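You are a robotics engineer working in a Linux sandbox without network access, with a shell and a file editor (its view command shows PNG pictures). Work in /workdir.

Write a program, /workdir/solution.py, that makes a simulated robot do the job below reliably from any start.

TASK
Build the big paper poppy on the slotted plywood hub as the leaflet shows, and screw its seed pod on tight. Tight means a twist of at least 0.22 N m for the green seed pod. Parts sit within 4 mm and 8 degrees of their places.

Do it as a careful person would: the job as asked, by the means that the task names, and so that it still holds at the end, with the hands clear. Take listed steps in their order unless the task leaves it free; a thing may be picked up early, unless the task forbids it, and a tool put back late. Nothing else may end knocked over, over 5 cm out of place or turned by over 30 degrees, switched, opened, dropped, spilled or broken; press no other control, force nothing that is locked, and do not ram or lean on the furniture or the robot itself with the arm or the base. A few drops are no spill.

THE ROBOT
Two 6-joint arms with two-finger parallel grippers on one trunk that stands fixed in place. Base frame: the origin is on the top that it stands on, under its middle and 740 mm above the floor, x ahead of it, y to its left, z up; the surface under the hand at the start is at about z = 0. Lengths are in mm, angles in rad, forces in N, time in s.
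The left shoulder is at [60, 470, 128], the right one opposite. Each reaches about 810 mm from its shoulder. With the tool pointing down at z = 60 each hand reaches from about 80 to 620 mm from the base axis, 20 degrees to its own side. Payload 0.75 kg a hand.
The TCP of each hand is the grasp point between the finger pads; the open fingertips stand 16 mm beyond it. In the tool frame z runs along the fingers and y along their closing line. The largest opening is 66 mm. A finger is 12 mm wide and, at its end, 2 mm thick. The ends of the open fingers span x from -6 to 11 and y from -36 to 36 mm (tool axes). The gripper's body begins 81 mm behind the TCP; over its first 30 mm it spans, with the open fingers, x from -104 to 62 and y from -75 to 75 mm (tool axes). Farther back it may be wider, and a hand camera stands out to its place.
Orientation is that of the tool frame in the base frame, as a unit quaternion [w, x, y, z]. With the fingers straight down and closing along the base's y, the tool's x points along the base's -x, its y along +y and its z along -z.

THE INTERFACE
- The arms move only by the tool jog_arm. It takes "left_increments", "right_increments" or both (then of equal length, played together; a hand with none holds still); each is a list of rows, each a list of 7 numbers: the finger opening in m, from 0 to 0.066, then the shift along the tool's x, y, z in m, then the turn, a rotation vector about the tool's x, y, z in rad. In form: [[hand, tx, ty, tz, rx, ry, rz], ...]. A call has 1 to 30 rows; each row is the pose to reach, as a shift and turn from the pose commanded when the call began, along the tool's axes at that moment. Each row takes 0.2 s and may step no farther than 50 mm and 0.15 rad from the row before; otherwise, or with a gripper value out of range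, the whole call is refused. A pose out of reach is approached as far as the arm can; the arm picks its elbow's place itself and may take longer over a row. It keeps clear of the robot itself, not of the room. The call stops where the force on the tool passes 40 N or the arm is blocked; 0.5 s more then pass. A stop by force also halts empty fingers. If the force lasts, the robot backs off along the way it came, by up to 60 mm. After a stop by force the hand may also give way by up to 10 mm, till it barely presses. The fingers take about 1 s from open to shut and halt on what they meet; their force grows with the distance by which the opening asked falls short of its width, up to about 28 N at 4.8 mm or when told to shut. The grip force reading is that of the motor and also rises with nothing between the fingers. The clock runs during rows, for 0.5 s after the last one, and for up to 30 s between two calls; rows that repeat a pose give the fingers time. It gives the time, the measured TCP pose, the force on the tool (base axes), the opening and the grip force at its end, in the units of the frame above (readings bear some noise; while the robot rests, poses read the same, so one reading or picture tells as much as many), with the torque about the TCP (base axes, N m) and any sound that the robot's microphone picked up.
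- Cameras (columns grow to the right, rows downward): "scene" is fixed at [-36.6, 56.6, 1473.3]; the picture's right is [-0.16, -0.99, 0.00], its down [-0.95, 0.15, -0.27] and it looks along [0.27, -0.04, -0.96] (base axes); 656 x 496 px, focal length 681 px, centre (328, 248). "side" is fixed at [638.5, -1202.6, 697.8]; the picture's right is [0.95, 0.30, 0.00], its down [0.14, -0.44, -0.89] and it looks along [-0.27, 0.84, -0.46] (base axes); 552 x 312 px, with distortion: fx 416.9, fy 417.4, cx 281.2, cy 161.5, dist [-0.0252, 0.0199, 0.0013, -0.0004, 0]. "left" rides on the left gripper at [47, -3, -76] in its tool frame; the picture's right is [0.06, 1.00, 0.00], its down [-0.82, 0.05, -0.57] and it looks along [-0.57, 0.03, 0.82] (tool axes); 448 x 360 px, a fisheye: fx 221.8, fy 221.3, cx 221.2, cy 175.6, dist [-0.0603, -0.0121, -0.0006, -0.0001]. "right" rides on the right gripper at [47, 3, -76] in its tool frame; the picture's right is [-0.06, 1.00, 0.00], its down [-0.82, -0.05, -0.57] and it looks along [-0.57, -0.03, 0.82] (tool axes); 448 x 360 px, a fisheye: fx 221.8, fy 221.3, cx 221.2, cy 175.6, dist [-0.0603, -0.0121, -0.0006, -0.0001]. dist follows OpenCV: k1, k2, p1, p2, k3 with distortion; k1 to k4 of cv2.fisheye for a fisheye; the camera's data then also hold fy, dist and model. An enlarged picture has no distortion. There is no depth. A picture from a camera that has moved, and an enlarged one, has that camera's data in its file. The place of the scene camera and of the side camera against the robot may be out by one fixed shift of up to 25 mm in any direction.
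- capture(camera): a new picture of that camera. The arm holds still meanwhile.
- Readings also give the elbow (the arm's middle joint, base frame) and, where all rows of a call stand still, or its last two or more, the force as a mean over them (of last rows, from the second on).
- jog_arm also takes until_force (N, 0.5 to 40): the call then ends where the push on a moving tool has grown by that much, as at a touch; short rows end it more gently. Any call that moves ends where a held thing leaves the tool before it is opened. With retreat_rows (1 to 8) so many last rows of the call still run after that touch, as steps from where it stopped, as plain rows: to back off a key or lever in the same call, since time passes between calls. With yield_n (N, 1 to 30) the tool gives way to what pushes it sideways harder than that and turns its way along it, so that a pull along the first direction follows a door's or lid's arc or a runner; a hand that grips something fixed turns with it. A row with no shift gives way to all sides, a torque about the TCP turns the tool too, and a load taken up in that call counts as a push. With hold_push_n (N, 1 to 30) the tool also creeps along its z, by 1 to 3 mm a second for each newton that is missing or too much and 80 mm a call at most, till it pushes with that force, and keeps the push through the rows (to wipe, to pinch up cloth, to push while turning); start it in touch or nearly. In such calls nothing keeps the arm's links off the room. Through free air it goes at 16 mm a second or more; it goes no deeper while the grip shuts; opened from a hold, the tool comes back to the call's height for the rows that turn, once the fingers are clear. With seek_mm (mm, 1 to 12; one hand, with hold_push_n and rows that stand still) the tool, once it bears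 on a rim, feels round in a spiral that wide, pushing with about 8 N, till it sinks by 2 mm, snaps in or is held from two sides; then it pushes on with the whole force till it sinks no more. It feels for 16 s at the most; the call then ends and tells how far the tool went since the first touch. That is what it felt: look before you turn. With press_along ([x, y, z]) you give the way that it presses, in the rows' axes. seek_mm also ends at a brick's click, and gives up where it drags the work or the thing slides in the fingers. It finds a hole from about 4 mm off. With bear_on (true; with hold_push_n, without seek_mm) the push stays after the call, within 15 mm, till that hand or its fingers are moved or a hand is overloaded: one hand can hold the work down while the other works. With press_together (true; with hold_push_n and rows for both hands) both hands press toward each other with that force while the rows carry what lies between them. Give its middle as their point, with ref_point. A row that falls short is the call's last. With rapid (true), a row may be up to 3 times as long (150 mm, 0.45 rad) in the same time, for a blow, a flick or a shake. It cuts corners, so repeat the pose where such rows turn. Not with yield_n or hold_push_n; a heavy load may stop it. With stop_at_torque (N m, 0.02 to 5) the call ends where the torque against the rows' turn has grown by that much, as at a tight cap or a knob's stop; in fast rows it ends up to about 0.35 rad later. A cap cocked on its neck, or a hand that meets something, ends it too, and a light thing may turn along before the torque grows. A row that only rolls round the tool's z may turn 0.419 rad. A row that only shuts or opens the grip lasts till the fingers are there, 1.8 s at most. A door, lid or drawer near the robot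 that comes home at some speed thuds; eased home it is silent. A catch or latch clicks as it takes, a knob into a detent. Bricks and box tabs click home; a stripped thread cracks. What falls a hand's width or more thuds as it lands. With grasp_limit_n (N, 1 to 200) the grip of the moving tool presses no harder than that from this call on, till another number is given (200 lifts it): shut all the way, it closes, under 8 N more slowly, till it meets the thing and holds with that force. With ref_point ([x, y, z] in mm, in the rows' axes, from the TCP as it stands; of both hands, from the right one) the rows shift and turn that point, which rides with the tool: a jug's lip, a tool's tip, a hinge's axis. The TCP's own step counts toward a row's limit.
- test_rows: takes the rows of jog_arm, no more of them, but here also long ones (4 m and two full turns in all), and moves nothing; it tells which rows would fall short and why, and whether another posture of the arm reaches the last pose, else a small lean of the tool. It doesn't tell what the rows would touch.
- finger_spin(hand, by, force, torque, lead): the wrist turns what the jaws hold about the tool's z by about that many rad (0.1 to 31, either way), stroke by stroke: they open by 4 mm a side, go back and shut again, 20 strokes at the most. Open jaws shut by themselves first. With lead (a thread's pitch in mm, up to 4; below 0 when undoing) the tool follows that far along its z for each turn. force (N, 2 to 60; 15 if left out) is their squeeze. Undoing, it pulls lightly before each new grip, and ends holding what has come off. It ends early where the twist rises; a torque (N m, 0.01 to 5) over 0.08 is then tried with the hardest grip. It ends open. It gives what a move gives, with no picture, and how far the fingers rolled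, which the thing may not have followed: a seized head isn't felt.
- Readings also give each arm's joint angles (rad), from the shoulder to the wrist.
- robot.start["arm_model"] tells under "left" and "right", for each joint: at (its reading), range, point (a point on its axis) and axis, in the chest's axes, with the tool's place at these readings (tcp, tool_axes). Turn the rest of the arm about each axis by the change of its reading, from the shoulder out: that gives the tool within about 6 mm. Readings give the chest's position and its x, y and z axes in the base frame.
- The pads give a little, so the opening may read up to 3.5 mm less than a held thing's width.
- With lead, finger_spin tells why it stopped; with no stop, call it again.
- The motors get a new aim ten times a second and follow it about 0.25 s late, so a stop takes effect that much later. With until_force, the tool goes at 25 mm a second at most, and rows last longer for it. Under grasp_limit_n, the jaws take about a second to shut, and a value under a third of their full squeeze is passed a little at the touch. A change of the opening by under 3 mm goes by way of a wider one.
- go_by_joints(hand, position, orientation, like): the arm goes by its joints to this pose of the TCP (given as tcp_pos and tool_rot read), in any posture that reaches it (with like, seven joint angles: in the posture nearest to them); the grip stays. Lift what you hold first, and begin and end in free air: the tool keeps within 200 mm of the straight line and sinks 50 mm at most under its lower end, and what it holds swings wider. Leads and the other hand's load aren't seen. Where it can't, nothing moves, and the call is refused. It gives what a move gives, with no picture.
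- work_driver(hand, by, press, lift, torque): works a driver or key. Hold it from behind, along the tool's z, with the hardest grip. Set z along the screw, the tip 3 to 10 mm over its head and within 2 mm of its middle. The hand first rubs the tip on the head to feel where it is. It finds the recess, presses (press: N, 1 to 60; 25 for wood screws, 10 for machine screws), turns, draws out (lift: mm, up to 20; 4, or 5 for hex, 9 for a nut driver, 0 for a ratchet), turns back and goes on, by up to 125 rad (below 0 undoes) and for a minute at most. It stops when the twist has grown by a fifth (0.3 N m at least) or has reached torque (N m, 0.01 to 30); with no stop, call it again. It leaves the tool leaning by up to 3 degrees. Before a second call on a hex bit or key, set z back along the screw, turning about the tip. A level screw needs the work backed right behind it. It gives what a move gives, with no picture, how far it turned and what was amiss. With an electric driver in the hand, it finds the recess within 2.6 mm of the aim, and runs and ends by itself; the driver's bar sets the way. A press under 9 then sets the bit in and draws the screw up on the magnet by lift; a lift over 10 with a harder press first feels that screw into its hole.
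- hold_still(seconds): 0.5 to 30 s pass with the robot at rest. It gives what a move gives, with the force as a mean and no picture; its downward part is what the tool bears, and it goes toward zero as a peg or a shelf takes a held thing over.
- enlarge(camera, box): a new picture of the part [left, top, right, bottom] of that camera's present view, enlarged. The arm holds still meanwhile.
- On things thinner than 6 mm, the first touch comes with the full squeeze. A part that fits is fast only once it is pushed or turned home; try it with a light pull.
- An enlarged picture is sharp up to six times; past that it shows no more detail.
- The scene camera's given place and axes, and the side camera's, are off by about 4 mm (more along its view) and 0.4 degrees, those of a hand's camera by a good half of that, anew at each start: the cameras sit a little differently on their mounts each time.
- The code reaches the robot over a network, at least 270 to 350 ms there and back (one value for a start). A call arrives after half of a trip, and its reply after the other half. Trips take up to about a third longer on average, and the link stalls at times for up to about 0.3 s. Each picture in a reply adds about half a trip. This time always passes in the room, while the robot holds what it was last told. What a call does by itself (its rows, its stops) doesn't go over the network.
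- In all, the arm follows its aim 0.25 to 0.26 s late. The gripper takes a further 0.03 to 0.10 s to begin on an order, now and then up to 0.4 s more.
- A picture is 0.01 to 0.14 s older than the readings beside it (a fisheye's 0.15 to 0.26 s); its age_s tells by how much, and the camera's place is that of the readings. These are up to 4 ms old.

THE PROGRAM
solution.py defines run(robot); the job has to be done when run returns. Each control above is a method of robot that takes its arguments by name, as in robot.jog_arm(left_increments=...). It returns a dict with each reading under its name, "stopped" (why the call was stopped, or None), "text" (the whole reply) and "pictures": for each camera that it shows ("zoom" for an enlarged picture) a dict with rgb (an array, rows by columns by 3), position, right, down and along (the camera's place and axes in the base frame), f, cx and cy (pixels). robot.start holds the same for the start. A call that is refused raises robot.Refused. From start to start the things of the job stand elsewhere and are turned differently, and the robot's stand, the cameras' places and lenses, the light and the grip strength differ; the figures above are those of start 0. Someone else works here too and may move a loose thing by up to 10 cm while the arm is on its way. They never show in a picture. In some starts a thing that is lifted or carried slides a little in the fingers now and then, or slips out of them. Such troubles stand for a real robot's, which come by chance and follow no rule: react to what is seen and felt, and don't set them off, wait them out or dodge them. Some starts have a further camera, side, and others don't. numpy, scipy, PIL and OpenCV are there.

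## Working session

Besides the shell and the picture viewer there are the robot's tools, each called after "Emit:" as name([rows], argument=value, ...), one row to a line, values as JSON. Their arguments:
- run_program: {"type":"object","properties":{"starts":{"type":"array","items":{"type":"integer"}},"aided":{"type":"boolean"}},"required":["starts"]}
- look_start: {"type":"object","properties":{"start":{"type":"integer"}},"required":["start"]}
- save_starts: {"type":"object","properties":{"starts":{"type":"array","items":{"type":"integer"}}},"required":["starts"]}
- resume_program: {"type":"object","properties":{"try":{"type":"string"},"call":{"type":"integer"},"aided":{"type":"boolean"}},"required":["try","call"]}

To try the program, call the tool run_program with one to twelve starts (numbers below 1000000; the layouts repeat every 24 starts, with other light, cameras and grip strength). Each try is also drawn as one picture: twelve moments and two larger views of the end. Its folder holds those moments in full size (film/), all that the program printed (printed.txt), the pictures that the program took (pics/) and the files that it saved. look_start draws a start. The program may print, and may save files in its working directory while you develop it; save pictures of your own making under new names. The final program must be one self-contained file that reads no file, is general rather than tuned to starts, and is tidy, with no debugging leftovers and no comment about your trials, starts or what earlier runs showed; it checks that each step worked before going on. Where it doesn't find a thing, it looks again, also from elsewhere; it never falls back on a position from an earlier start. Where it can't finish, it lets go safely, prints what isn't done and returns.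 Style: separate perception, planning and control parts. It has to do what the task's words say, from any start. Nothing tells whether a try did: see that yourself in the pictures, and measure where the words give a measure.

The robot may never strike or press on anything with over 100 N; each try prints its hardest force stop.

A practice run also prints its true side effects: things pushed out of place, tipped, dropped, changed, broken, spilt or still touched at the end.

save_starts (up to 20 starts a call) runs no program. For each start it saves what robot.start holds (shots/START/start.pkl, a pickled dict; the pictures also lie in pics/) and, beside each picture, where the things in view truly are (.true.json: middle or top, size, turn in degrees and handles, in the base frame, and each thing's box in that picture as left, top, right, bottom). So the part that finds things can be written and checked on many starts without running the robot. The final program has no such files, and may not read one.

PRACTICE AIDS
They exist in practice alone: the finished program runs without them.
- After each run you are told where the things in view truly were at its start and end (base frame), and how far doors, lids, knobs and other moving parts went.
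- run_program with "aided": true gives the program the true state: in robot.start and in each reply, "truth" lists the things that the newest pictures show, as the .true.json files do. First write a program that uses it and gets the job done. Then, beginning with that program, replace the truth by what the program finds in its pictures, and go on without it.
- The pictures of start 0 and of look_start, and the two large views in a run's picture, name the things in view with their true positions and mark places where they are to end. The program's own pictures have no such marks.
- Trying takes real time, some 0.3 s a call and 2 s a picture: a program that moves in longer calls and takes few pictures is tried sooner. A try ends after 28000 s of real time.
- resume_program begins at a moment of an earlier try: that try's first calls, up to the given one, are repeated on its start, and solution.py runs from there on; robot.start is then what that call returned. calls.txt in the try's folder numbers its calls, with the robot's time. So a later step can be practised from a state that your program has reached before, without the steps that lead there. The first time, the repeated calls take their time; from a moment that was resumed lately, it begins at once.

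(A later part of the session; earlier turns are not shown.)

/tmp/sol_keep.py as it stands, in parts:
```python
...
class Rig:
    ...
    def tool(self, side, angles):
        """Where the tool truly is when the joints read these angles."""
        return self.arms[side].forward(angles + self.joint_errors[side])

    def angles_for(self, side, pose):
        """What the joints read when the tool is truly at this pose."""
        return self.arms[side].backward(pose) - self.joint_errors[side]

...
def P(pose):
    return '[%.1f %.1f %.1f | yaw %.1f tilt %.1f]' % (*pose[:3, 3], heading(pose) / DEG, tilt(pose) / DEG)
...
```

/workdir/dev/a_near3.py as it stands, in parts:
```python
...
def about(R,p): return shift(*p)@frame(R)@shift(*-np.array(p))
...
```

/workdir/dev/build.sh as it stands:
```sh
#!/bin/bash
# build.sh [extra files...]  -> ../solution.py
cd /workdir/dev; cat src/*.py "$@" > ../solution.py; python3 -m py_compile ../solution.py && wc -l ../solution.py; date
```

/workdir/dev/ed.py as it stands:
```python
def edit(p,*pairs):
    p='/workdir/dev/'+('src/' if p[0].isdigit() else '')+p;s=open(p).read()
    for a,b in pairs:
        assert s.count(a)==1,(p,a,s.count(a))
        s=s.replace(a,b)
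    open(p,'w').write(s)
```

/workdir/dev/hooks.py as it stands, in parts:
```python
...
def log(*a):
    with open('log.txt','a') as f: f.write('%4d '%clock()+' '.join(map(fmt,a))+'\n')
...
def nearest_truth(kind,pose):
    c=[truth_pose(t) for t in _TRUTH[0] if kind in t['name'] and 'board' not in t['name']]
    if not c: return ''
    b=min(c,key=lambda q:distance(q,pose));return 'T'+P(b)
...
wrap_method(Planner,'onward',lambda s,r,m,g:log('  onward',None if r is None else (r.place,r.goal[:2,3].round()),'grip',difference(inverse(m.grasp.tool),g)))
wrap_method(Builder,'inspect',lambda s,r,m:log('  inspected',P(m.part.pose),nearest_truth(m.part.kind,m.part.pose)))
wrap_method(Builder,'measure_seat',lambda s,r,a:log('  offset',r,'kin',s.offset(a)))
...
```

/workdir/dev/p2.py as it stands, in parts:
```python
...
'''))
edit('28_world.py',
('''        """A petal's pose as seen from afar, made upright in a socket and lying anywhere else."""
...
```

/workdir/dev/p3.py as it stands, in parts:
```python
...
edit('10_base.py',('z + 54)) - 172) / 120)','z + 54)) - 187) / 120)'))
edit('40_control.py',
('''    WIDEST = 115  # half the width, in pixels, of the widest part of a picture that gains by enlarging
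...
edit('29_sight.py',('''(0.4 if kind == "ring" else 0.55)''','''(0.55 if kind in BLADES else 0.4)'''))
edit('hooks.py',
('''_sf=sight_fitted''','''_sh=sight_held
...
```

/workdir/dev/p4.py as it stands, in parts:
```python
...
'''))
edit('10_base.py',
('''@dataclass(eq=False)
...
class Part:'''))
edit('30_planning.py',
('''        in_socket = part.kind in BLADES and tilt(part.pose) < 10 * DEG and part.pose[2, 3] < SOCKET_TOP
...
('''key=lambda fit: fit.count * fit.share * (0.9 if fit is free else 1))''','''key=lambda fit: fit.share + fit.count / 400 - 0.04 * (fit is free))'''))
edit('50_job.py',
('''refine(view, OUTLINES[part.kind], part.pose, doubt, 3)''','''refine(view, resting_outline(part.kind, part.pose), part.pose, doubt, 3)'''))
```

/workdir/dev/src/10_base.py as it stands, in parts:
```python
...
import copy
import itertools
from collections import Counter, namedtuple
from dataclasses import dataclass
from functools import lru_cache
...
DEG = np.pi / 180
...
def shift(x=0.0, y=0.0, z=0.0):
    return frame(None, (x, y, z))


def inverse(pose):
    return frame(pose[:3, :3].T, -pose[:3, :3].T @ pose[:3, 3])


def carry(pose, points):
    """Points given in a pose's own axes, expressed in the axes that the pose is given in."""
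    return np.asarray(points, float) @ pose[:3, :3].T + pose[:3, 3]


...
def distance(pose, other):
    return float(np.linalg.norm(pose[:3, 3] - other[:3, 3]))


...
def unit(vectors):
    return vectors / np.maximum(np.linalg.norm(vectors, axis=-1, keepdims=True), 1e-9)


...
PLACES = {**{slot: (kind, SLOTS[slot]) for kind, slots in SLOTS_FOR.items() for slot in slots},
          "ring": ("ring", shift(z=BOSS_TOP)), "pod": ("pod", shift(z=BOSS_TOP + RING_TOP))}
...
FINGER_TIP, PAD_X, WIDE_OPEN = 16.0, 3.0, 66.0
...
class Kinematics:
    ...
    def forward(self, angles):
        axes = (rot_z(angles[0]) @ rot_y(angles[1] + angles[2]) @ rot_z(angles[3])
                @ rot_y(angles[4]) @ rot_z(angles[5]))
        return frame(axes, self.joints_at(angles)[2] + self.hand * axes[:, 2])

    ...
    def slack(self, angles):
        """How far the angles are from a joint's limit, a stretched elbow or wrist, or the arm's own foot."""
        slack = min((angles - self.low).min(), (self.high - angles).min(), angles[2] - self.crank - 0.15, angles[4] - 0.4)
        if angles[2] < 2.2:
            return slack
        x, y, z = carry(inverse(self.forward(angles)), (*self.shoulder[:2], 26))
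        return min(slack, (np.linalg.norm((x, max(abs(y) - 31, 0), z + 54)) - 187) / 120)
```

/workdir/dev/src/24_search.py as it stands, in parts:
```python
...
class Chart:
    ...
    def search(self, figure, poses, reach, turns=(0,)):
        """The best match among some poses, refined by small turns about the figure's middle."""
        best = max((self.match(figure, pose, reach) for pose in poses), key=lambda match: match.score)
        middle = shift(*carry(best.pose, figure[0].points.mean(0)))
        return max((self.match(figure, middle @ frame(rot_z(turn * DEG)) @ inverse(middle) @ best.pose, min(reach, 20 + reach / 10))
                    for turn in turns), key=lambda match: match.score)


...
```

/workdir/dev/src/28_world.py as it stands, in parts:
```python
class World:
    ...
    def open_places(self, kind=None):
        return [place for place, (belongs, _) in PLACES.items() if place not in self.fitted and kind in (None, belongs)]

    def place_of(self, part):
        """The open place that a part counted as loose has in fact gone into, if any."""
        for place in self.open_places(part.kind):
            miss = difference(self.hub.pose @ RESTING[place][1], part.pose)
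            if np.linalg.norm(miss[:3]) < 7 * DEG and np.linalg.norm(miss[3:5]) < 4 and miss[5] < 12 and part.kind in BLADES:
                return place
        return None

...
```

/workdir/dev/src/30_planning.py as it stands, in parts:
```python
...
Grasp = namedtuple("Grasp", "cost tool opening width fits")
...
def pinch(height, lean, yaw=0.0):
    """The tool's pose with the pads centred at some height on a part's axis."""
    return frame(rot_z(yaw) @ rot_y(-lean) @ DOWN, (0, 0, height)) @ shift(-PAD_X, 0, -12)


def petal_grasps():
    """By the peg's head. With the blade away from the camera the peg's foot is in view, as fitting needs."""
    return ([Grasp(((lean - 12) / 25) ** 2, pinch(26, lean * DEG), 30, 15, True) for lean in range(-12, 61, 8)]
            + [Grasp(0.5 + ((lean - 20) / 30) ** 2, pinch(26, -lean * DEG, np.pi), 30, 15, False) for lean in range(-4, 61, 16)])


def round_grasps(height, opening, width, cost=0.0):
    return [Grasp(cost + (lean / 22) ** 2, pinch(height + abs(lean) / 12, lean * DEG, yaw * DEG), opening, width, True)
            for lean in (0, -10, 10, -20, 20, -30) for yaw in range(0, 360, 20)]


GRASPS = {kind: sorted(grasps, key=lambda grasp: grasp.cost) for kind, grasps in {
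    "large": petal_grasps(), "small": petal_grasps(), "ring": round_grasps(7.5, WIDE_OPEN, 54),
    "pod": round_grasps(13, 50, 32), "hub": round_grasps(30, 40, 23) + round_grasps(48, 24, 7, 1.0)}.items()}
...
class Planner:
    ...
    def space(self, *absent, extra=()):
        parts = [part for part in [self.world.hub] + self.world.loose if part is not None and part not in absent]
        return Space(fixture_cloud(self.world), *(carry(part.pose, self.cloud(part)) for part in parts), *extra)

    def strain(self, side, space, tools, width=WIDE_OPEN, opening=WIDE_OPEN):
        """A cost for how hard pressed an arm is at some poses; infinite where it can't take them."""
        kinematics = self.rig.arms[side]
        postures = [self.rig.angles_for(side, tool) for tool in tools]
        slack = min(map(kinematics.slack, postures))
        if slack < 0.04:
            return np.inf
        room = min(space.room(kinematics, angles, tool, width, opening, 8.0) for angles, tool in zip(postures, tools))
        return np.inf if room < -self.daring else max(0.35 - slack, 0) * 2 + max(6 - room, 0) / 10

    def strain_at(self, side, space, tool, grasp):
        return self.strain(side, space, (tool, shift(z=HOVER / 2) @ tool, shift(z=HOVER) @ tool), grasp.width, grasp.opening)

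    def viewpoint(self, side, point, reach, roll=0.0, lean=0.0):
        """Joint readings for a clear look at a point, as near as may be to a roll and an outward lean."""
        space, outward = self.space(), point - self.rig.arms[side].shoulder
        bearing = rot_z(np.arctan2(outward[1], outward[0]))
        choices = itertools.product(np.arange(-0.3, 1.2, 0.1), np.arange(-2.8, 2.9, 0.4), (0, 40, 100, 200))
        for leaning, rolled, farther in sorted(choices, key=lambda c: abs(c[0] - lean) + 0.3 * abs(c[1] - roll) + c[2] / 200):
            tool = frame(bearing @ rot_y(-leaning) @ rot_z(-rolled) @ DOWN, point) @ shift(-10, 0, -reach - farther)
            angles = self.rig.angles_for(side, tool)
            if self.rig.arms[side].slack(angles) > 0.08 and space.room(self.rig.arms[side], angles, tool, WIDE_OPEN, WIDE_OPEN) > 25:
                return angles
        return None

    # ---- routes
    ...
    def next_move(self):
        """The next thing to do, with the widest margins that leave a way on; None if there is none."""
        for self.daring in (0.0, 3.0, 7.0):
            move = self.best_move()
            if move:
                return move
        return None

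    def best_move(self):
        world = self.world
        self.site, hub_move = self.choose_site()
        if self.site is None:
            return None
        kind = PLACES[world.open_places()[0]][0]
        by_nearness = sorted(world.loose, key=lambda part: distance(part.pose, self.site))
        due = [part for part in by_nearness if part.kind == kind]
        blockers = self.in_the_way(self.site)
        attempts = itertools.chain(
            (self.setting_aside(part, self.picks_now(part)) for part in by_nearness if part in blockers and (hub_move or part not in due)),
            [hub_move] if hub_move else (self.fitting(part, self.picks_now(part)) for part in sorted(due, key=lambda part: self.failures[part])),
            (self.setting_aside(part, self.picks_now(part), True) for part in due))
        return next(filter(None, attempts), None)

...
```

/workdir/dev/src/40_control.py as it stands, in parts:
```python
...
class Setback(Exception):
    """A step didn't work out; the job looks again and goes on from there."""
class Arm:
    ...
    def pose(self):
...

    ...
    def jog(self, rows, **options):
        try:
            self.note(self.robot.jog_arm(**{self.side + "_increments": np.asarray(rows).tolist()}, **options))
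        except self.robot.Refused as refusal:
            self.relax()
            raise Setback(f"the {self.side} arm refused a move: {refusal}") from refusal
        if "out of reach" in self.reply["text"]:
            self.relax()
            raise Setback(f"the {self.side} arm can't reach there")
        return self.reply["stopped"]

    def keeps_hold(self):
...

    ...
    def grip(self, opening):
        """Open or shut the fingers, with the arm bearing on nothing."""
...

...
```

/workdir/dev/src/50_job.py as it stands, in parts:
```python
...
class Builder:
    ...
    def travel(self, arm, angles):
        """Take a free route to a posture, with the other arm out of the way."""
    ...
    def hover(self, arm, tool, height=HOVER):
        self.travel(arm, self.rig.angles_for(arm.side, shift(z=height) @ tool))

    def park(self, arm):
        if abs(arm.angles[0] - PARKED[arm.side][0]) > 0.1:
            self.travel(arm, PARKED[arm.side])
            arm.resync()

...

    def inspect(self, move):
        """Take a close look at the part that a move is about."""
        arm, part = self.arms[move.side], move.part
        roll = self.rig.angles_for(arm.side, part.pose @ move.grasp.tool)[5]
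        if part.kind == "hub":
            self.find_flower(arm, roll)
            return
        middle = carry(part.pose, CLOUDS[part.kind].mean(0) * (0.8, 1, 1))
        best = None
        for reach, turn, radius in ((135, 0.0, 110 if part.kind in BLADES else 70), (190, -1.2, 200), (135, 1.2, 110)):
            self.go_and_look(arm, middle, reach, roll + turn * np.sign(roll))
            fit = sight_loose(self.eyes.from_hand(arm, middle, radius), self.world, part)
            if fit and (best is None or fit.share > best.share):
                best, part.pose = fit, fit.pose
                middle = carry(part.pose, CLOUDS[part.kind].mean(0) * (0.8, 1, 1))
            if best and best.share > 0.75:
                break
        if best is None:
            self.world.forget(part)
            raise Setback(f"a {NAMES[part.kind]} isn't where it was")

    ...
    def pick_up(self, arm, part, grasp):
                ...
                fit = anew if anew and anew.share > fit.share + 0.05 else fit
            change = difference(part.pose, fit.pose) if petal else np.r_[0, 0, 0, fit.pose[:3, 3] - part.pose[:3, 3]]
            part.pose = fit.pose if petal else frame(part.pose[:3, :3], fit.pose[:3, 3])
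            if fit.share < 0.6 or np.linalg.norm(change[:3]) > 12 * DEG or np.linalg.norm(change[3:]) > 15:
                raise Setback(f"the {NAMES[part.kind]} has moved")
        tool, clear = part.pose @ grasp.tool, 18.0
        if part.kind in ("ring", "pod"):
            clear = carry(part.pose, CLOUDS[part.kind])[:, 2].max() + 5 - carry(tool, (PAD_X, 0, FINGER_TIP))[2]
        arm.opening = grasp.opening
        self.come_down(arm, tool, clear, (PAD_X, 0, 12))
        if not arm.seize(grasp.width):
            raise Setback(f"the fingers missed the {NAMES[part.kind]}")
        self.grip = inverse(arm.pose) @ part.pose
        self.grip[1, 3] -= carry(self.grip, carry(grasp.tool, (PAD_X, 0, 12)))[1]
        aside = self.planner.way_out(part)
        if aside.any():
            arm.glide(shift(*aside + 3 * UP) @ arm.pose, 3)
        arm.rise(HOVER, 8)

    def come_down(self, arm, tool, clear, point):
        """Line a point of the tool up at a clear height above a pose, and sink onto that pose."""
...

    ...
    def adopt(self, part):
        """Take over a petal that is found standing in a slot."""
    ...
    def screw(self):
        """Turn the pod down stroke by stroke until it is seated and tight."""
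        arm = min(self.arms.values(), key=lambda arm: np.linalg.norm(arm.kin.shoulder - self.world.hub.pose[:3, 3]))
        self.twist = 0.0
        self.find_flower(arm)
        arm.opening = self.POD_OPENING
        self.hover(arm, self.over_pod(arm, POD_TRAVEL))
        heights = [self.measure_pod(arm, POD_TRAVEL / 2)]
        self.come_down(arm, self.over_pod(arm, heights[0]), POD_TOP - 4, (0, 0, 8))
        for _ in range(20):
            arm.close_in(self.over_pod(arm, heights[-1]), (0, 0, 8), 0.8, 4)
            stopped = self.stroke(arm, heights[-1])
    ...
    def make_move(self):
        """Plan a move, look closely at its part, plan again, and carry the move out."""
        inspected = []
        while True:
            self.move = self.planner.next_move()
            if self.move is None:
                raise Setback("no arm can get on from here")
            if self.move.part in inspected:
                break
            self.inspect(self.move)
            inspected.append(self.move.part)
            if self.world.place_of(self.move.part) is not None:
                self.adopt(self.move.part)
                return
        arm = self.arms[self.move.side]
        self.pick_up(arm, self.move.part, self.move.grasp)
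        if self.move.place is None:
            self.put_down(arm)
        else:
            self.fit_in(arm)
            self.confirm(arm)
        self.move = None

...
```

```bash
cd /workdir/dev; cat ed.py; python3 - <<'E'
from ed import edit
edit('10_base.py',
('''        """How far the angles are from a joint's limit, a stretched elbow or wrist, or the arm's own foot."""
        slack = min((angles - self.low).min(), (self.high - angles).min(), angles[2] - self.crank - 0.15, angles[4] - 0.4)
        if angles[2] < 2.2:
            return slack
        x, y, z = carry(inverse(self.forward(angles)), (*self.shoulder[:2], 26))
        return min(slack, (np.linalg.norm((x, max(abs(y) - 31, 0), z + 54)) - 187) / 120)
''','''        """How far the angles are from a joint's limit or a stretched elbow or wrist."""
        return min((angles - self.low).min(), (self.high - angles).min(), angles[2] - self.crank - 0.15, angles[4] - 0.4)

    def foot_room(self, angles, opening):
        """By about how many mm the fingers may near the arm's own foot before the robot holds them back."""
        if angles[2] < 1.9:
            return np.inf
        back, rooms = inverse(self.forward(angles)), []
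        for height, along, radius in ((58, 3, 127), (22, -67, 166)):  # balls round the foot, for their tips and their roots
            x, y, z = carry(back, (*self.shoulder[:2], height))
            rooms.append(np.linalg.norm((x, max(abs(y) - opening / 2, 0), z - along)) - radius)
        return min(rooms)
'''))
edit('30_planning.py',
('''    """By the peg's head. With the blade away from the camera the peg's foot is in view, as fitting needs."""
    return ([Grasp(((lean - 12) / 25) ** 2, pinch(26, lean * DEG), 30, 15, True) for lean in range(-12, 61, 8)]
            + [Grasp(0.5 + ((lean - 20) / 30) ** 2, pinch(26, -lean * DEG, np.pi), 30, 15, False) for lean in range(-4, 61, 16)])
''','''    """By the peg's head.

    With the blade away from the camera the peg's foot is in view, as fitting needs. The reversed grasps and
    the askew ones only serve to fetch a petal out of a tight spot.
    """
    plain_ones = [Grasp(((lean - 12) / 25) ** 2, pinch(26, lean * DEG), 30, 15, True) for lean in range(-12, 61, 8)]
    reversed_ones = [Grasp(0.5 + ((lean - 20) / 30) ** 2, pinch(26, -lean * DEG, np.pi), 30, 15, False)
                     for lean in range(-4, 61, 16)]
    askew_ones = [Grasp(2.0, shift(x=2.5) @ pinch(28.5, lean * DEG, yaw * DEG), 28, 16.5, False)
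                  for lean in (-28, -12, 4) for yaw in (-24, 24)]
    return plain_ones + reversed_ones + askew_ones
'''),
('''        if slack < 0.04:
            return np.inf
        room = min(space.room(kinematics, angles, tool, width, opening, 8.0) for angles, tool in zip(postures, tools))
        return np.inf if room < -self.daring else max(0.35 - slack, 0) * 2 + max(6 - room, 0) / 10
''','''        if slack < 0.04:
            return np.inf
        foot_room = min(kinematics.foot_room(angles, opening) for angles in postures)
        if foot_room < 6 - 2 * self.daring:
            return np.inf
        room = min(space.room(kinematics, angles, tool, width, opening, 8.0) for angles, tool in zip(postures, tools))
        if room < -self.daring:
            return np.inf
        return max(0.35 - slack, 0) * 2 + max(6 - room, 0) / 10 + max(26 - foot_room, 0) / 10
'''),
('''        space, outward = self.space(), point - self.rig.arms[side].shoulder
''','''        space, kinematics = self.space(), self.rig.arms[side]
        outward = point - kinematics.shoulder
'''),
('''            if self.rig.arms[side].slack(angles) > 0.08 and space.room(self.rig.arms[side], angles, tool, WIDE_OPEN, WIDE_OPEN) > 25:
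                return angles
        return None
''','''            if (kinematics.slack(angles) > 0.08 and kinematics.foot_room(angles, WIDE_OPEN) > 30
                    and space.room(kinematics, angles, tool, WIDE_OPEN, WIDE_OPEN) > 25):
                return angles
        return None

    def off_foot(self, side, tool, opening):
        """The readings for a pose, which is moved outward if it is too near to the arm's foot for that opening."""
        kinematics = self.rig.arms[side]
        outward = unit((tool[:3, 3] - kinematics.shoulder) * (1, 1, 0))
        for step in range(0, 60, 4):
            angles = self.rig.angles_for(side, shift(*step * outward) @ tool)
            if kinematics.foot_room(angles, opening) > 16:
                break
        return angles
'''))
edit('40_control.py',
('''        if "out of reach" in self.reply["text"]:
''','''        short = re.search(r"out of reach[^:]*: row ([\\d, ]+)", self.reply["text"])
        if short and int(re.findall(r"\\d+", short[1])[-1]) == len(rows):
'''))
edit('10_base.py',('import itertools\n','import itertools\nimport re\n'))
edit('50_job.py',
('''        self.travel(arm, self.rig.angles_for(arm.side, shift(z=height) @ tool))
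''','''        opening = arm.gap if arm.keeps_hold() else max(arm.gap, arm.opening)
        self.travel(arm, self.planner.off_foot(arm.side, shift(z=height) @ tool, opening))
'''),
('''    def inspect(self, move):
        """Take a close look at the part that a move is about."""
        arm, part = self.arms[move.side], move.part
        roll = self.rig.angles_for(arm.side, part.pose @ move.grasp.tool)[5]
''','''    def inspect(self, arm, part, roll=0.0):
        """Take a close look at a part."""
'''),
('roll + turn * np.sign(roll))','roll + np.copysign(1, roll) * turn)'),
('''        arm.opening = grasp.opening
        self.come_down(''','''        arm.opening = grasp.opening
        if arm.kin.foot_room(self.rig.angles_for(arm.side, tool), arm.gap) < 25:
            arm.grip(grasp.opening)
        self.come_down('''),
('''    def park(self, arm):''','''    def nearest_arm(self, part):
        return min(self.arms.values(), key=lambda arm: np.linalg.norm(arm.kin.shoulder - part.pose[:3, 3]))

    def park(self, arm):'''),
('''        arm = min(self.arms.values(), key=lambda arm: np.linalg.norm(arm.kin.shoulder - self.world.hub.pose[:3, 3]))
''','''        arm = self.nearest_arm(self.world.hub)
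'''),
('''            self.move = self.planner.next_move()
            if self.move is None:
                raise Setback("no arm can get on from here")
            if self.move.part in inspected:
                break
            self.inspect(self.move)
            inspected.append(self.move.part)
            if self.world.place_of(self.move.part) is not None:
                self.adopt(self.move.part)
                return
''','''            move = self.move = self.planner.next_move()
            if move is None:
                part = next((part for part in self.world.due() if part not in inspected), None)
                if part is None:
                    raise Setback("no arm can get on from here")
                self.inspect(self.nearest_arm(part), part)
            elif move.part in inspected:
                break
            else:
                part = move.part
                self.inspect(self.arms[move.side], part, self.rig.angles_for(move.side, part.pose @ move.grasp.tool)[5])
            inspected.append(part)
            if self.world.place_of(part) is not None:
                self.adopt(part)
                return
'''))
edit('28_world.py',
('''    def place_of(self''','''    def due(self):
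        """The loose parts of the kind that the leaflet asks for next."""
        return [part for part in self.loose if part.kind == PLACES[self.open_places()[0]][0]]

    def place_of(self'''))
edit('30_planning.py',
('''        kind = PLACES[world.open_places()[0]][0]
        by_nearness = sorted(world.loose, key=lambda part: distance(part.pose, self.site))
        due = [part for part in by_nearness if part.kind == kind]
''','''        by_nearness = sorted(world.loose, key=lambda part: distance(part.pose, self.site))
        due = [part for part in by_nearness if part in world.due()]
'''))
s=open('hooks.py').read()
s=s.replace("lambda s,r,m:log('  inspected',P(m.part.pose),nearest_truth(m.part.kind,m.part.pose))","lambda s,r,a,p,*x:log('  inspected',P(p.pose),nearest_truth(p.kind,p.pose))")
open('hooks.py','w').write(s)
E
(python3 study.py $(seq 0 2 23) > /tmp/s_a.txt &  python3 study.py $(seq 1 2 23) > /tmp/s_b.txt; wait); sort -n /tmp/s_a.txt /tmp/s_b.txt
```

```text
def edit(p,*pairs):
    p='/workdir/dev/'+('src/' if p[0].isdigit() else '')+p;s=open(p).read()
    for a,b in pairs:
        assert s.count(a)==1,(p,a,s.count(a))
        s=s.replace(a,b)
    open(p,'w').write(s)
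0 13 t3/10 l:s>(138,147)0.4 r:p>(193,-265)0.1 r:h>(215,-47)0.1 L2 L6 L4 L0 L1 R5(2.2) R7 R3 Lr Rp
1 12 t5/12 l:s>(155,162)2.0 r:h>(310,-9)0.1 L2 L4 L0 L6 L1 R5 R3 R7 Lr Rp
2 13 t5/9 l:s>(157,167)0.7 l:h>(272,9)0.1 L0 L4 L6 L2 L7 R1 R5 r:s>(109,-81)1.3 R3 Lr Rp
3 12 t2/8 l:r>(77,128)0.2 r:h>(215,-66)0.1 L6 L4(1.7) L2 L0 R5 R3 R1(1.5) R7 Lr Rp
4 12 t8/12 l:l>(106,122)0.1 l:h>(234,-9)0.1 L6 L4 L0 L2 R1 R3(1.1) R5 R7(1.0) Lr Rp
5 13 t3/9 l:r>(19,128)0.2 r:p>(19,-128)0.2 r:h>(234,-28)0.4 L6 L0 L4 L2 R1(1.2) R7 R3 R5 Lr Rp
6 13 t2/8 r:p>(135,-88)0.2 r:h>(348,-9)0.1 L2 L0 L6 L4 R7 R3 R1(1.5) r:s>(193,-172)1.3 R5 Lr Lp
7 13 t5/9 l:r>(193,285)0.2 l:h>(272,47)0.1 L2 L4 r:s>(177,-147)0.9 L0 L6(1.4) R3 R7 R5 R1 Lr Rp
8 13 t4/11 l:r>(77,265)0.4 r:p>(405,-187)0.2 l:h>(215,66)0.1 L2 L6 L0 L4 R5 R3 R1 R7 Lr Rp
9 13 t2/10 r:h>(424,-141)0.1 R2(1.1) R0 l:l>(184,63)0.8 R6 l:l>(86,63)1.4 R4(1.2) R1 R7 R5 R3 Rr Rp
10 12 t4/8 r:s>(155,-162)0.4 l:h>(234,47)0.1 L6 L4 L2 L0 R5 R7 R3 R1 Lr Lp
11 14 t3/15 l:h>(424,141)0.1 L2 L0 L6 L4(1.3) L1(1.9) r:s>(228,-403)0.7 l:h>(140,-198)3.2 R5 l:p>(135,29)0.1 R7 R3 Rr Rp
12 15 t2/10 l:s>(99,226)0.9 r:s>(116,-162)0.4 l:r>(463,88)0.2 l:h>(215,66)0.1 L4 L6 L2 L0 L7 R3 R1 r:s>(116,-162)0.6 R5 Lr Rp
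13 13 t2/9 l:r>(135,147)0.2 r:h>(348,9)0.3 L0 L2 L6 L4 R1 R3 R7 r:s>(509,-145)1.0 R5 Lr Rp
14 13 t2/8 l:r>(77,147)0.2 r:h>(234,-28)0.1 L6 L4 L0 L2 R7 R5 R1(2.5) r:s>(97,-201)1.3 R3 Lr Lp
15 15 t3/9 r:r>(173,-167)0.2 l:h>(215,66)0.1 L0 r:s>(97,-181)0.4 L2 L6 l:l>(491,260)0.8 L4 R7 R3(1.7) R5 l:s>(99,265)2.9 L1 Rr Rp(2.3)
16 15 t2/10 l:p>(19,167)0.2 r:r>(482,-88)0.3 l:h>(234,47)0.1 L6 L2 l:l>(502,311)0.8 L0 l:l>(502,311)5.0 L4 R3 L7 R1 R5(1.9) Rr Lp
17 13 t1/6 l:p>(193,128)0.8 r:s>(116,-113)0.5 L0 L6 L4 l:l>(51,205)2.5 L2 R5 R3 R7 R1(1.1) Lr Lp
18 13 t2/8 r:s>(17,203)0.6 r:s>(97,-260)1.1 r:h>(196,-66)0.1 L0 L2 L4 L6 R3 L1 R5 R7 Rr Rp
19 14 t3/11 l:r>(135,285)0.4 r:p>(96,-108)0.3 l:h>(253,66)0.1 L0 L4 L6 L2 L1 R7 R3 r:s>(456,-66)1.3 R5(1.1) Lr Lp
20 15 t2/8 l:r>(463,167)0.2 r:s>(138,-147)0.9 l:h>(196,66)0.1 L6(1.1) L0 L4 l:l>(231,508)1.2 L2 R3 R7 R1 r:s>(119,-147)2.5 R5 Lr Rp
21 13 t2/8 l:r>(115,206)0.2 r:p>(154,-206)0.2 l:h>(253,9)0.3 L6 L0 L2 L4 R3 R7(1.2) R5 R1 Lr Rp
22 16 t5/20 l:r>(77,147)0.1 l:h>(272,47)0.1 l:h>(272,47)0.1 L6 r:s>(116,-162)0.4 l:h>(253,28)0.1 L0 L4 L2 R1 l:r>(482,88)0.3 R7 R3 R5(1.1) Lr Rp
23 14 t2/8 l:r>(19,265)0.3 r:s>(174,-133)0.4 l:h>(196,84)0.1 l:p>(405,128)0.1 L4 L6 L0 L2 R5 R7 R3 R1(1.1) Lr Lp
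```

```bash
cd /workdir/dev; ./build.sh dbg.py hooks.py; cat lg.sh
```

```text
2449 ../solution.py
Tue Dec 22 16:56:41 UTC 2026
#!/bin/bash
# lg.sh run from to [all]
f=/workdir/runs/$1/log.txt
sed -E 's/(left|right) joints allow a turn about the tool.s z of: \[[^]]*\]( \/ )?//g; s/stops so far: [0-9]+, the hardest at [0-9]+ N( \/ )?//' $f | grep -vE "robot: None *$" | awk -v a=${2:-0} -v b=${3:-99999} '$1>=a && $1<=b' | { if [ -n "$4" ]; then cat; else grep -v " f[0-9][0-9][0-9]_"; fi; } | cut -c1-200
```

Emit:
run_program(starts=[16,17,14,11,9,13], aided=true)

```text
start 16: the program ran to its end; ended at 821 s after 415 calls; force stops 0; side effects: none; picture: runs/031_start16/film.png
truly, at the start (base frame, mm): slotted plywood hub middle [141.0, 108.0, 30.0], turned 1.0 degrees; large red petal middle [204.0, 603.0, 8.0], turned 80.0 degrees; large red petal middle [407.0, 490.0, 36.0], turned 90.0 degrees; large red petal middle [46.0, 305.0, 8.0], turned -122.0 degrees; large red petal middle [434.0, 301.0, 21.0], turned 159.0 degrees; small orange petal middle [117.0, -158.0, 9.0], turned -167.0 degrees; small orange petal middle [473.0, 85.0, 9.0], turned 94.0 degrees; small orange petal middle [170.0, -327.0, 9.0], turned 12.0 degrees; small orange petal middle [483.0, -290.0, 9.0], turned -5.0 degrees; black stamen ring middle [138.0, -40.0, 6.0], turned 103.0 degrees; green seed pod middle [307.0, 108.0, 15.0], turned -170.0 degrees; large petal board middle [321.0, 363.0, 14.0], turned -90.0 degrees; small petal board middle [304.0, -154.0, 14.0], turned -90.0 degrees; leaflet middle [667.0, 69.0, 133.0], turned -90.0 degrees
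truly, at the end (base frame, mm): slotted plywood hub middle [221.0, 55.0, 30.0], turned 50.0 degrees; large red petal middle [301.0, -14.0, 30.0], turned -40.0 degrees; large red petal middle [140.0, 123.0, 30.0], turned 140.0 degrees; large red petal middle [46.0, 305.0, 8.0], turned -122.0 degrees; large red petal middle [289.0, 136.0, 30.0], turned 50.0 degrees; small orange petal middle [117.0, -158.0, 9.0], turned -167.0 degrees; small orange petal middle [473.0, 85.0, 9.0], turned 94.0 degrees; small orange petal middle [170.0, -327.0, 9.0], turned 12.0 degrees; small orange petal middle [483.0, -290.0, 9.0], turned -5.0 degrees; black stamen ring middle [477.0, -85.0, 6.0], turned 103.0 degrees; green seed pod middle [19.0, 149.0, 15.0], turned -170.0 degrees
612 Setback: the left arm can't reach there.
640 Setback: the left arm can't reach there.
668 Setback: the left arm can't reach there.
696 Setback: the left arm can't reach there.
724 Setback: the left arm can't reach there.
753 Setback: the left arm can't reach there.
781 Setback: the left arm can't reach there.
810 Setback: the left arm can't reach there.
820 Not done: 1 x large petal not fitted, 4 x small petal not fitted, 1 x stamen ring not fitted, 1 x seed pod not fitted, the seed pod is not screwed tight.

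start 17: the program ran to its end; ended at 1433 s after 764 calls; force stops 0; side effects: none; picture: runs/031_start17/film.png
truly, at the start (base frame, mm): slotted plywood hub middle [355.0, -1.0, 30.0], turned -176.0 degrees; large red petal middle [234.0, 505.0, 8.0], turned 53.0 degrees; large red petal middle [537.0, 503.0, 8.0], turned 74.0 degrees; large red petal middle [301.0, 253.0, 36.0], turned 74.0 degrees; large red petal middle [466.0, 207.0, 36.0], turned 74.0 degrees; small orange petal middle [173.0, 1.0, 9.0], turned -70.0 degrees; small orange petal middle [509.0, -176.0, 9.0], turned -65.0 degrees; small orange petal middle [126.0, -283.0, 23.0], turned 71.0 degrees; small orange petal middle [525.0, -368.0, 9.0], turned -102.0 degrees; black stamen ring middle [142.0, 233.0, 6.0], turned 138.0 degrees; green seed pod middle [511.0, 43.0, 15.0], turned -74.0 degrees; small petal board middle [245.0, -223.0, 14.0], turned -118.0 degrees; large petal board middle [389.0, 248.0, 14.0], turned -106.0 degrees; leaflet middle [712.0, 49.0, 133.0], turned -89.0 degrees
truly, at the end (base frame, mm): slotted plywood hub middle [350.0, 45.0, 30.0], turned -154.0 degrees; large red petal middle [396.0, -51.0, 30.0], turned -64.0 degrees; large red petal middle [445.0, 91.0, 30.0], turned 26.0 degrees; large red petal middle [303.0, 140.0, 30.0], turned 116.0 degrees; large red petal middle [254.0, -2.0, 30.0], turned -154.0 degrees; small orange petal middle [372.0, 112.0, 49.0], turned 72.0 degrees; small orange petal middle [417.0, 21.0, 49.0], turned -19.0 degrees; small orange petal middle [326.0, -23.0, 49.0], turned -110.0 degrees; small orange petal middle [282.0, 68.0, 49.0], turned 161.0 degrees; black stamen ring middle [350.0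, 44.0, 44.0], turned -19.0 degrees; green seed pod middle [350.0, 45.0, 65.0], turned 86.0 degrees
1432 The poppy is built, and its seed pod has borne a twist of 0.30 N m.

start 14: the program ran to its end; ended at 949 s after 506 calls; force stops 7, the hardest at 46 N; side effects: none; picture: runs/031_start14/film.png
truly, at the start (base frame, mm): slotted plywood hub middle [300.0, -50.0, 30.0], turned -90.0 degrees; large red petal middle [250.0, 394.0, 8.0], turned 84.0 degrees; large red petal middle [408.0, 357.0, 8.0], turned -1.0 degrees; large red petal middle [217.0, 214.0, 36.0], turned 79.0 degrees; large red petal middle [385.0, 180.0, 36.0], turned 79.0 degrees; small orange petal middle [69.0, -198.0, 9.0], turned 24.0 degrees; small orange petal middle [481.0, -63.0, 9.0], turned 61.0 degrees; small orange petal middle [213.0, -400.0, 12.0], turned -30.0 degrees; small orange petal middle [464.0, -338.0, 9.0], turned -23.0 degrees; black stamen ring middle [177.0, -37.0, 6.0], turned -10.0 degrees; green seed pod middle [410.0, 33.0, 15.0], turned 74.0 degrees; large petal board middle [305.0, 215.0, 14.0], turned -101.0 degrees; small petal board middle [304.0, -304.0, 14.0], turned -90.0 degrees; leaflet middle [663.0, -78.0, 133.0], turned -89.0 degrees
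truly, at the end (base frame, mm): slotted plywood hub middle [236.0, -29.0, 30.0], turned -89.0 degrees; large red petal middle [341.0, -26.0, 30.0], turned 1.0 degrees; large red petal middle [233.0, 77.0, 30.0], turned 91.0 degrees; large red petal middle [238.0, -135.0, 30.0], turned -89.0 degrees; large red petal middle [130.0, -31.0, 30.0], turned -179.0 degrees; small orange petal middle [288.0, -79.0, 47.0], turned -44.0 degrees; small orange petal middle [182.0, 21.0, 47.0], turned 136.0 degrees; small orange petal middle [203.0, -392.0, 12.0], turned -32.0 degrees; small orange petal middle [286.0, 24.0, 47.0], turned 46.0 degrees; black stamen ring middle [74.0, 129.0, 6.0], turned -14.0 degrees; green seed pod middle [461.0, 68.0, 15.0], turned 70.0 degrees
737 Setback: the right arm stopped: stopped in row 4 (right hand): the force on the tool passed its limit at 43 N (the readings are from after the stop); the commanded pose is now the measured one.
766 Setback: the right arm stopped: stopped in row 4 (right hand): the force on the tool passed its limit at 45 N (the readings are from after the stop); the commanded pose is now the measured one.
794 Setback: the fingers have landed on something.
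823 Setback: the right arm stopped: stopped in row 4 (right hand): the force on the tool passed its limit at 44 N (the readings are from after the stop); the commanded pose is now the measured one.
852 Setback: the right arm stopped: stopped in row 4 (right hand): the force on the tool passed its limit at 41 N (the readings are from after the stop); the commanded pose is now the measured one.
881 Setback: the right arm stopped: stopped in row 4 (right hand): the force on the tool passed its limit at 42 N (the readings are from after the stop); the commanded pose is now the measured one.
912 Setback: the right arm stopped: stopped in row 4 (right hand): the force on the tool passed its limit at 46 N (the readings are from after the stop); the commanded pose is now the measured one.
941 Setback: the right arm stopped: stopped in row 4 (right hand): the force on the tool passed its limit at 45 N (the readings are from after the stop); the commanded pose is now the measured one.
949 Not done: 1 x small petal not fitted, 1 x stamen ring not fitted, 1 x seed pod not fitted, the seed pod is not screwed tight.

start 11: the program ran to its end; ended at 1126 s after 605 calls; force stops 0; side effects: none; picture: runs/031_start11/film.png
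truly, at the start (base frame, mm): slotted plywood hub middle [474.0, 87.0, 30.0], turned -78.0 degrees; large red petal middle [191.0, 617.0, 8.0], turned 83.0 degrees; large red petal middle [525.0, 617.0, 8.0], turned 92.0 degrees; large red petal middle [203.0, 296.0, 36.0], turned 104.0 degrees; large red petal middle [477.0, 304.0, 8.0], turned -3.0 degrees; small orange petal middle [266.0, -65.0, 19.0], turned -5.0 degrees; small orange petal middle [423.0, -86.0, 53.0], turned -90.0 degrees; small orange petal middle [269.0, -270.0, 9.0], turned -95.0 degrees; small orange petal middle [431.0, -326.0, 9.0], turned -26.0 degrees; black stamen ring middle [215.0, 120.0, 6.0], turned -124.0 degrees; green seed pod middle [106.0, -27.0, 15.0], turned 116.0 degrees; small petal board middle [354.0, -104.0, 14.0], turned -90.0 degrees; large petal board middle [282.0, 335.0, 14.0], turned -76.0 degrees; leaflet middle [709.0, 170.0, 133.0], turned -89.0 degrees
truly, at the end (base frame, mm): slotted plywood hub middle [215.0, 85.0, 30.0], turned -104.0 degrees; large red petal middle [189.0, -18.0, 30.0], turned -104.0 degrees; large red petal middle [318.0, 60.0, 30.0], turned -14.0 degrees; large red petal middle [240.0, 187.0, 30.0], turned 76.0 degrees; large red petal middle [112.0, 110.0, 30.0], turned 166.0 degrees; small orange petal middle [275.0, 122.0, 49.0], turned 32.0 degrees; small orange petal middle [154.0, 48.0, 49.0], turned -149.0 degrees; small orange petal middle [178.0, 146.0, 49.0], turned 121.0 degrees; small orange petal middle [251.0, 24.0, 49.0], turned -59.0 degrees; black stamen ring middle [214.0, 85.0, 44.0], turned 46.0 degrees; green seed pod middle [215.0, 85.0, 65.0], turned -91.0 degrees
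1126 The poppy is built, and its seed pod has borne a twist of 0.45 N m.

start 9: the program ran to its end; ended at 1090 s after 602 calls; force stops 1, the hardest at 40 N; side effects: none; picture: runs/031_start9/film.png
truly, at the start (base frame, mm): slotted plywood hub middle [379.0, -145.0, 30.0], turned 9.0 degrees; large red petal middle [120.0, 285.0, 8.0], turned -128.0 degrees; large red petal middle [635.0, 228.0, 8.0], turned -41.0 degrees; large red petal middle [238.0, 70.0, 12.0], turned 84.0 degrees; large red petal middle [450.0, 73.0, 36.0], turned 88.0 degrees; small orange petal middle [74.0, -240.0, 9.0], turned 81.0 degrees; small orange petal middle [436.0, -351.0, 53.0], turned -88.0 degrees; small orange petal middle [325.0, -616.0, 9.0], turned -93.0 degrees; small orange petal middle [522.0, -523.0, 9.0], turned -79.0 degrees; black stamen ring middle [221.0, -176.0, 6.0], turned 111.0 degrees; green seed pod middle [120.0, -1.0, 15.0], turned 79.0 degrees; large petal board middle [365.0, 96.0, 14.0], turned -92.0 degrees; small petal board middle [368.0, -372.0, 14.0], turned -88.0 degrees; leaflet middle [712.0, -230.0, 133.0], turned -88.0 degrees
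truly, at the end (base frame, mm): slotted plywood hub middle [420.0, -151.0, 30.0], turned 56.0 degrees; large red petal middle [360.0, -239.0, 30.0], turned -124.0 degrees; large red petal middle [507.0, -211.0, 30.0], turned -34.0 degrees; large red petal middle [479.0, -63.0, 30.0], turned 56.0 degrees; large red petal middle [332.0, -91.0, 30.0], turned 146.0 degrees; small orange petal middle [407.0, -81.0, 49.0], turned 100.0 degrees; small orange petal middle [432.0, -222.0, 49.0], turned -79.0 degrees; small orange petal middle [349.0, -164.0, 49.0], turned -169.0 degrees; small orange petal middle [490.0, -138.0, 49.0], turned 10.0 degrees; black stamen ring middle [420.0, -151.0, 44.0], turned 74.0 degrees; green seed pod middle [420.0, -151.0, 65.0], turned -27.0 degrees
276 Setback: the left arm stopped: stopped in row 11 (left hand): the force on the tool passed its limit at 40 N (the readings are from after the stop); the commanded pose is now the measured one.
1090 The poppy is built, and its seed pod has borne a twist of 0.29 N m.

start 13: the program ran to its end; ended at 1202 s after 639 calls; force stops 0; side effects: none; picture: runs/031_start13/film.png
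truly, at the start (base frame, mm): slotted plywood hub middle [415.0, -7.0, 30.0], turned -12.0 degrees; large red petal middle [261.0, 505.0, 8.0], turned 85.0 degrees; large red petal middle [478.0, 470.0, 8.0], turned -28.0 degrees; large red petal middle [235.0, 244.0, 36.0], turned 90.0 degrees; large red petal middle [422.0, 227.0, 18.0], turned -167.0 degrees; small orange petal middle [10.0, -247.0, 9.0], turned 145.0 degrees; small orange petal middle [492.0, -245.0, 9.0], turned 47.0 degrees; small orange petal middle [121.0, -10.0, 9.0], turned 171.0 degrees; small orange petal middle [323.0, -522.0, 9.0], turned -63.0 degrees; black stamen ring middle [275.0, 106.0, 6.0], turned 57.0 degrees; green seed pod middle [179.0, -123.0, 15.0], turned 13.0 degrees; small petal board middle [304.0, -254.0, 14.0], turned -90.0 degrees; large petal board middle [321.0, 263.0, 14.0], turned -90.0 degrees; leaflet middle [647.0, 51.0, 133.0], turned -89.0 degrees
truly, at the end (base frame, mm): slotted plywood hub middle [326.0, 18.0, 30.0], turned -43.0 degrees; large red petal middle [248.0, 90.0, 30.0], turned 137.0 degrees; large red petal middle [254.0, -59.0, 30.0], turned -133.0 degrees; large red petal middle [403.0, -54.0, 30.0], turned -43.0 degrees; large red petal middle [398.0, 96.0, 30.0], turned 47.0 degrees; small orange petal middle [328.0, -53.0, 49.0], turned -88.0 degrees; small orange petal middle [397.0, 21.0, 49.0], turned 2.0 degrees; small orange petal middle [254.0, 16.0, 49.0], turned -178.0 degrees; small orange petal middle [324.0, 90.0, 49.0], turned 92.0 degrees; black stamen ring middle [326.0, 19.0, 44.0], turned -76.0 degrees; green seed pod middle [326.0, 18.0, 65.0], turned 135.0 degrees
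1201 The poppy is built, and its seed pod has borne a twist of 0.45 N m.
```

```bash
cd /workdir/dev; ./lg.sh 031_start16 560 645; echo; ./lg.sh 031_start14 700 800; echo; ./lg.sh 031_start9 240 310
```

```text
 560   seek [-2.9  2.2 -1.6] [-0.8  1.7 -0.5]
 563   bear_down [-4.8  3.2 -1.8] [-0.1  1.9 12. ]
 564   bear_down [-4.7  3.2 -1.9] [-0.3 -0.9 13.3]
 564   let go [-4.7  3.2 -1.9] [-0.3 -0.9 13.3]
 567   confirm 6 (-1.8 0.7 -0.3 deg, -0.72 -0.59 3.11 mm) T[260.0 22.2 6.2 | yaw -40.0 tilt 5.0]
 571   gap 0.00 25.40
 574   close_in [1.0, -0.1, 0.1]
 575   sink [270.5  17.1  56.6] [-0.1  0.5  1.5]
 576   bear_down [267.4  19.4  52.5] [-0.3 -0.6 19.9]
 578   bear_down [267.2  19.6  52.4] [ 0.5 -1.  20. ]
 579   bear_down [267.1  19.6  52.3] [ 1.4  0.1 20.9]
 580   bear_down [267.1  19.4  52.3] [ 0.7  0.9 22.1]
 584   confirm 6 (0.1 0.1 0.1 deg, -0.00 -0.02 1.04 mm) T[259.4 20.9 5.2 | yaw -40.0 tilt 4.0]
 584 STEP call 308 fitted ['0', '2', '6']
 594 SURVEY 13 missing [] hub [226.1 53.4 -1.6 | yaw 49.6 tilt 0.0]
 594 PLAN left large [75.1 352.6 2.2 | yaw -120.0 tilt 22.0]->None [521.4 311.2 2.2 | yaw 60.0 tilt 22.0] cost 5.7 lean 12
 603   inspected [85.4 355.8 0.7 | yaw -121.2 tilt 21.4] T[77.5 355.3 1.2 | yaw -122.0 tilt 22.0]
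 603 PLAN left large [85.4 355.8 0.7 | yaw -121.2 tilt 21.4]->None [521.4 311.2 2.2 | yaw 60.0 tilt 22.0] cost 6.5 lean 28
 609    robot: None left hand out of reach, approached as far as the arm can: row 2 (row 2: the arm would meet the robot's body; short by 7.0 mm and 0.0 rad)
 612 PRINT Setback: the left arm can't reach there.
 614 STEP call 321 fitted ['0', '2', '6']
 622 SURVEY 14 missing [] hub [226.1 53.4 -1.6 | yaw 49.6 tilt 0.0]
 622 PLAN left large [84.9 355.0 -2.4 | yaw -121.5 tilt 21.2]->None [521.4 311.2 2.2 | yaw 60.0 tilt 22.0] cost 6.2 lean 12
 631   inspected [85.4 356.0 1.0 | yaw -121.1 tilt 21.5] T[77.5 355.3 1.2 | yaw -122.0 tilt 22.0]
 631 PLAN left large [85.4 356.0 1.0 | yaw -121.1 tilt 21.5]->None [521.4 311.2 2.2 | yaw 60.0 tilt 22.0] cost 6.9 lean 28
 637    robot: None left hand out of reach, approached as far as the arm can: row 2 (row 2: the arm would meet the robot's body; short by 5.0 mm and 0.0 rad)
 640 PRINT Setback: the left arm can't reach there.
 642 STEP call 334 fitted ['0', '2', '6']

 701   bear_down [ 0.1  1.7 -0.5] [ 0.6  0.6 11.7]
 702   bear_down [ 0.3  1.9 -0.6] [ 0.2  0.9 12.1]
 702   let go [ 0.3  1.9 -0.6] [ 0.2  0.9 12.1]
 706   confirm 3 (-0.5 0.3 0.1 deg, 0.31 0.13 0.76 mm) T[214.7 -10.6 5.6 | yaw 136.0 tilt 4.0]
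 706 STEP call 391 fitted ['0', '1', '2', '3', '4', '6', '7']
 717 SURVEY 13 missing [] hub [238.6 -28.1 0.0 | yaw 0.7 tilt 0.0]
 717 PLAN right small [175.0 -356.9 3.9 | yaw -54.0 tilt 41.0]->None [155.3 -240.8 3.9 | yaw 160.0 tilt 41.0] cost 4.9 lean 12
 723   inspected [178.8 -349.4 5.7 | yaw -30.6 tilt 45.9] T[159.7 -369.2 11.7 | yaw -30.0 tilt 46.0]
 723 PLAN right small [178.8 -349.4 5.7 | yaw -30.6 tilt 45.9]->None [155.3 -240.8 3.9 | yaw 160.0 tilt 41.0] cost 5.0 lean 28
 734   close_in [0.2, -0.3, -0.5]
 734    robot: stopped in row 4 (right hand): the force on the tool passed its limit at 43 N (the readings are from after the stop); the commande 
 737 PRINT Setback: the right arm stopped: stopped in row 4 (right hand): the force on the tool passed its limit at 43 N (the readings are from after the stop); the commanded pose is now the measured 
 739 STEP call 406 fitted ['0', '1', '2', '3', '4', '6', '7']
 745 SURVEY 14 missing [] hub [238.6 -28.1 0.0 | yaw 0.7 tilt 0.0]
 745 PLAN right small [178.3 -351.5 6.5 | yaw -29.5 tilt 46.6]->None [155.3 -240.8 3.9 | yaw 160.0 tilt 41.0] cost 5.3 lean 28
 752   inspected [177.8 -348.2 6.0 | yaw -31.1 tilt 46.0] T[157.7 -368.2 11.7 | yaw -30.0 tilt 46.0]
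 752 PLAN right small [177.8 -348.2 6.0 | yaw -31.1 tilt 46.0]->None [155.3 -240.8 3.9 | yaw 160.0 tilt 41.0] cost 5.5 lean 28
 763   close_in [0.6, 0.3, 0.6]
 763    robot: stopped in row 4 (right hand): the force on the tool passed its limit at 45 N (the readings are from after the stop); the commande 
 766 PRINT Setback: the right arm stopped: stopped in row 4 (right hand): the force on the tool passed its limit at 45 N (the readings are from after the stop); the commanded pose is now the measured 
 768 STEP call 420 fitted ['0', '1', '2', '3', '4', '6', '7']
 774 SURVEY 15 missing [] hub [238.6 -28.1 0.0 | yaw 0.7 tilt 0.0]
 774 PLAN right small [177.5 -350.5 6.6 | yaw -29.1 tilt 47.1]->None [155.3 -240.8 3.9 | yaw 160.0 tilt 41.0] cost 5.9 lean 28
 781   inspected [177.0 -346.9 5.8 | yaw -31.4 tilt 46.1] T[157.3 -366.3 11.7 | yaw -31.0 tilt 46.0]
 781 PLAN right small [177.0 -346.9 5.8 | yaw -31.4 tilt 46.1]->None [155.3 -240.8 3.9 | yaw 160.0 tilt 41.0] cost 6.1 lean 28
 792   close_in [0.3, -0.7, 0.1]
 794   sink [ 193.1 -380.    39.2] [ -6.4 -10.   37.2]
 794 PRINT Setback: the fingers have landed on something.
 796 STEP call 433 fitted ['0', '1', '2', '3', '4', '6', '7']

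 244   grip True (0.3 -1.2 -0.0 deg, 0.51 -0.38 -1.48 mm) T[465.6 -87.4 47.4 | yaw 55.0 tilt 1.0] [472.0 -99.6 46.7 | yaw 53.5 tilt 1.3]
 244   offset [21.7 -0.  41.3] kin [21.9 -1.1 42.4]
 251   close_in [-0.6, -0.9, -0.7] [-0.5, -0.0, 1.1]
 251   offset [-0.4  0.6 19.7] kin [-0.1 -0.1 20.8]
 254   sink [ 0.8 -0.2  8.5] [1.5 1.2 2.5]
 257   bear_down [ 1.4 -0.4 -0.6] [-0.7 -0.9 14. ]
 257   let go [ 1.4 -0.4 -0.6] [-0.7 -0.9 14. ]
 260   confirm 0 (-0.4 -0.1 -0.1 deg, 0.71 -0.10 -0.04 mm) T[452.8 -104.5 5.2 | yaw 55.0 tilt 4.0]
 260 STEP call 131 fitted ['0', '2']
 271 SURVEY 5 missing [] hub [426.2 -158.5 0.6 | yaw 53.7 tilt 0.0]
 271 PLAN left large [601.4 256.8 2.2 | yaw -42.0 tilt 22.0]->None [193.1 55.2 2.2 | yaw 120.0 tilt 22.0] cost 1.0 lean 28
 271    robot: stopped in row 11 (left hand): the force on the tool passed its limit at 40 N (the readings are from after the stop); the commande 
 276 PRINT Setback: the left arm stopped: stopped in row 11 (left hand): the force on the tool passed its limit at 40 N (the readings are from after the stop); the commanded pose is now the measured o
 276 STEP call 137 fitted ['0', '2']
 279 SURVEY 6 missing [] hub [426.2 -158.5 0.6 | yaw 53.7 tilt 0.0]
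 279 PLAN left large [601.4 256.8 2.2 | yaw -42.0 tilt 22.0]->None [96.6 55.2 2.2 | yaw 60.0 tilt 22.0] cost 0.9 lean 28
 287   inspected [601.3 254.4 3.3 | yaw -41.9 tilt 22.0] T[590.2 266.9 1.2 | yaw -41.0 tilt 22.0]
 287 PLAN left large [601.3 254.4 3.3 | yaw -41.9 tilt 22.0]->None [96.6 55.2 2.2 | yaw 60.0 tilt 22.0] cost 1.0 lean 28
 299   close_in [0.9, -2.8, 1.5] [-1.5, -0.0, -2.1] [0.0, -0.1, -0.6]
 300   sink [610.7 246.7  41.3] [0.6 0.2 2.3]
 302   gap 15.10 24.00
 308   grip True (0.1 0.0 -0.3 deg, 0.68 0.15 -1.74 mm) T[91.1 55.9 52.3 | yaw 61.0 tilt 24.0] [96.0 49.7 52.2 | yaw 59.9 tilt 23.7]
 308   onward (None, array([97., 55.])) grip (0.1 0.0 -0.3 deg, 0.68 0.15 -1.74 mm)
```

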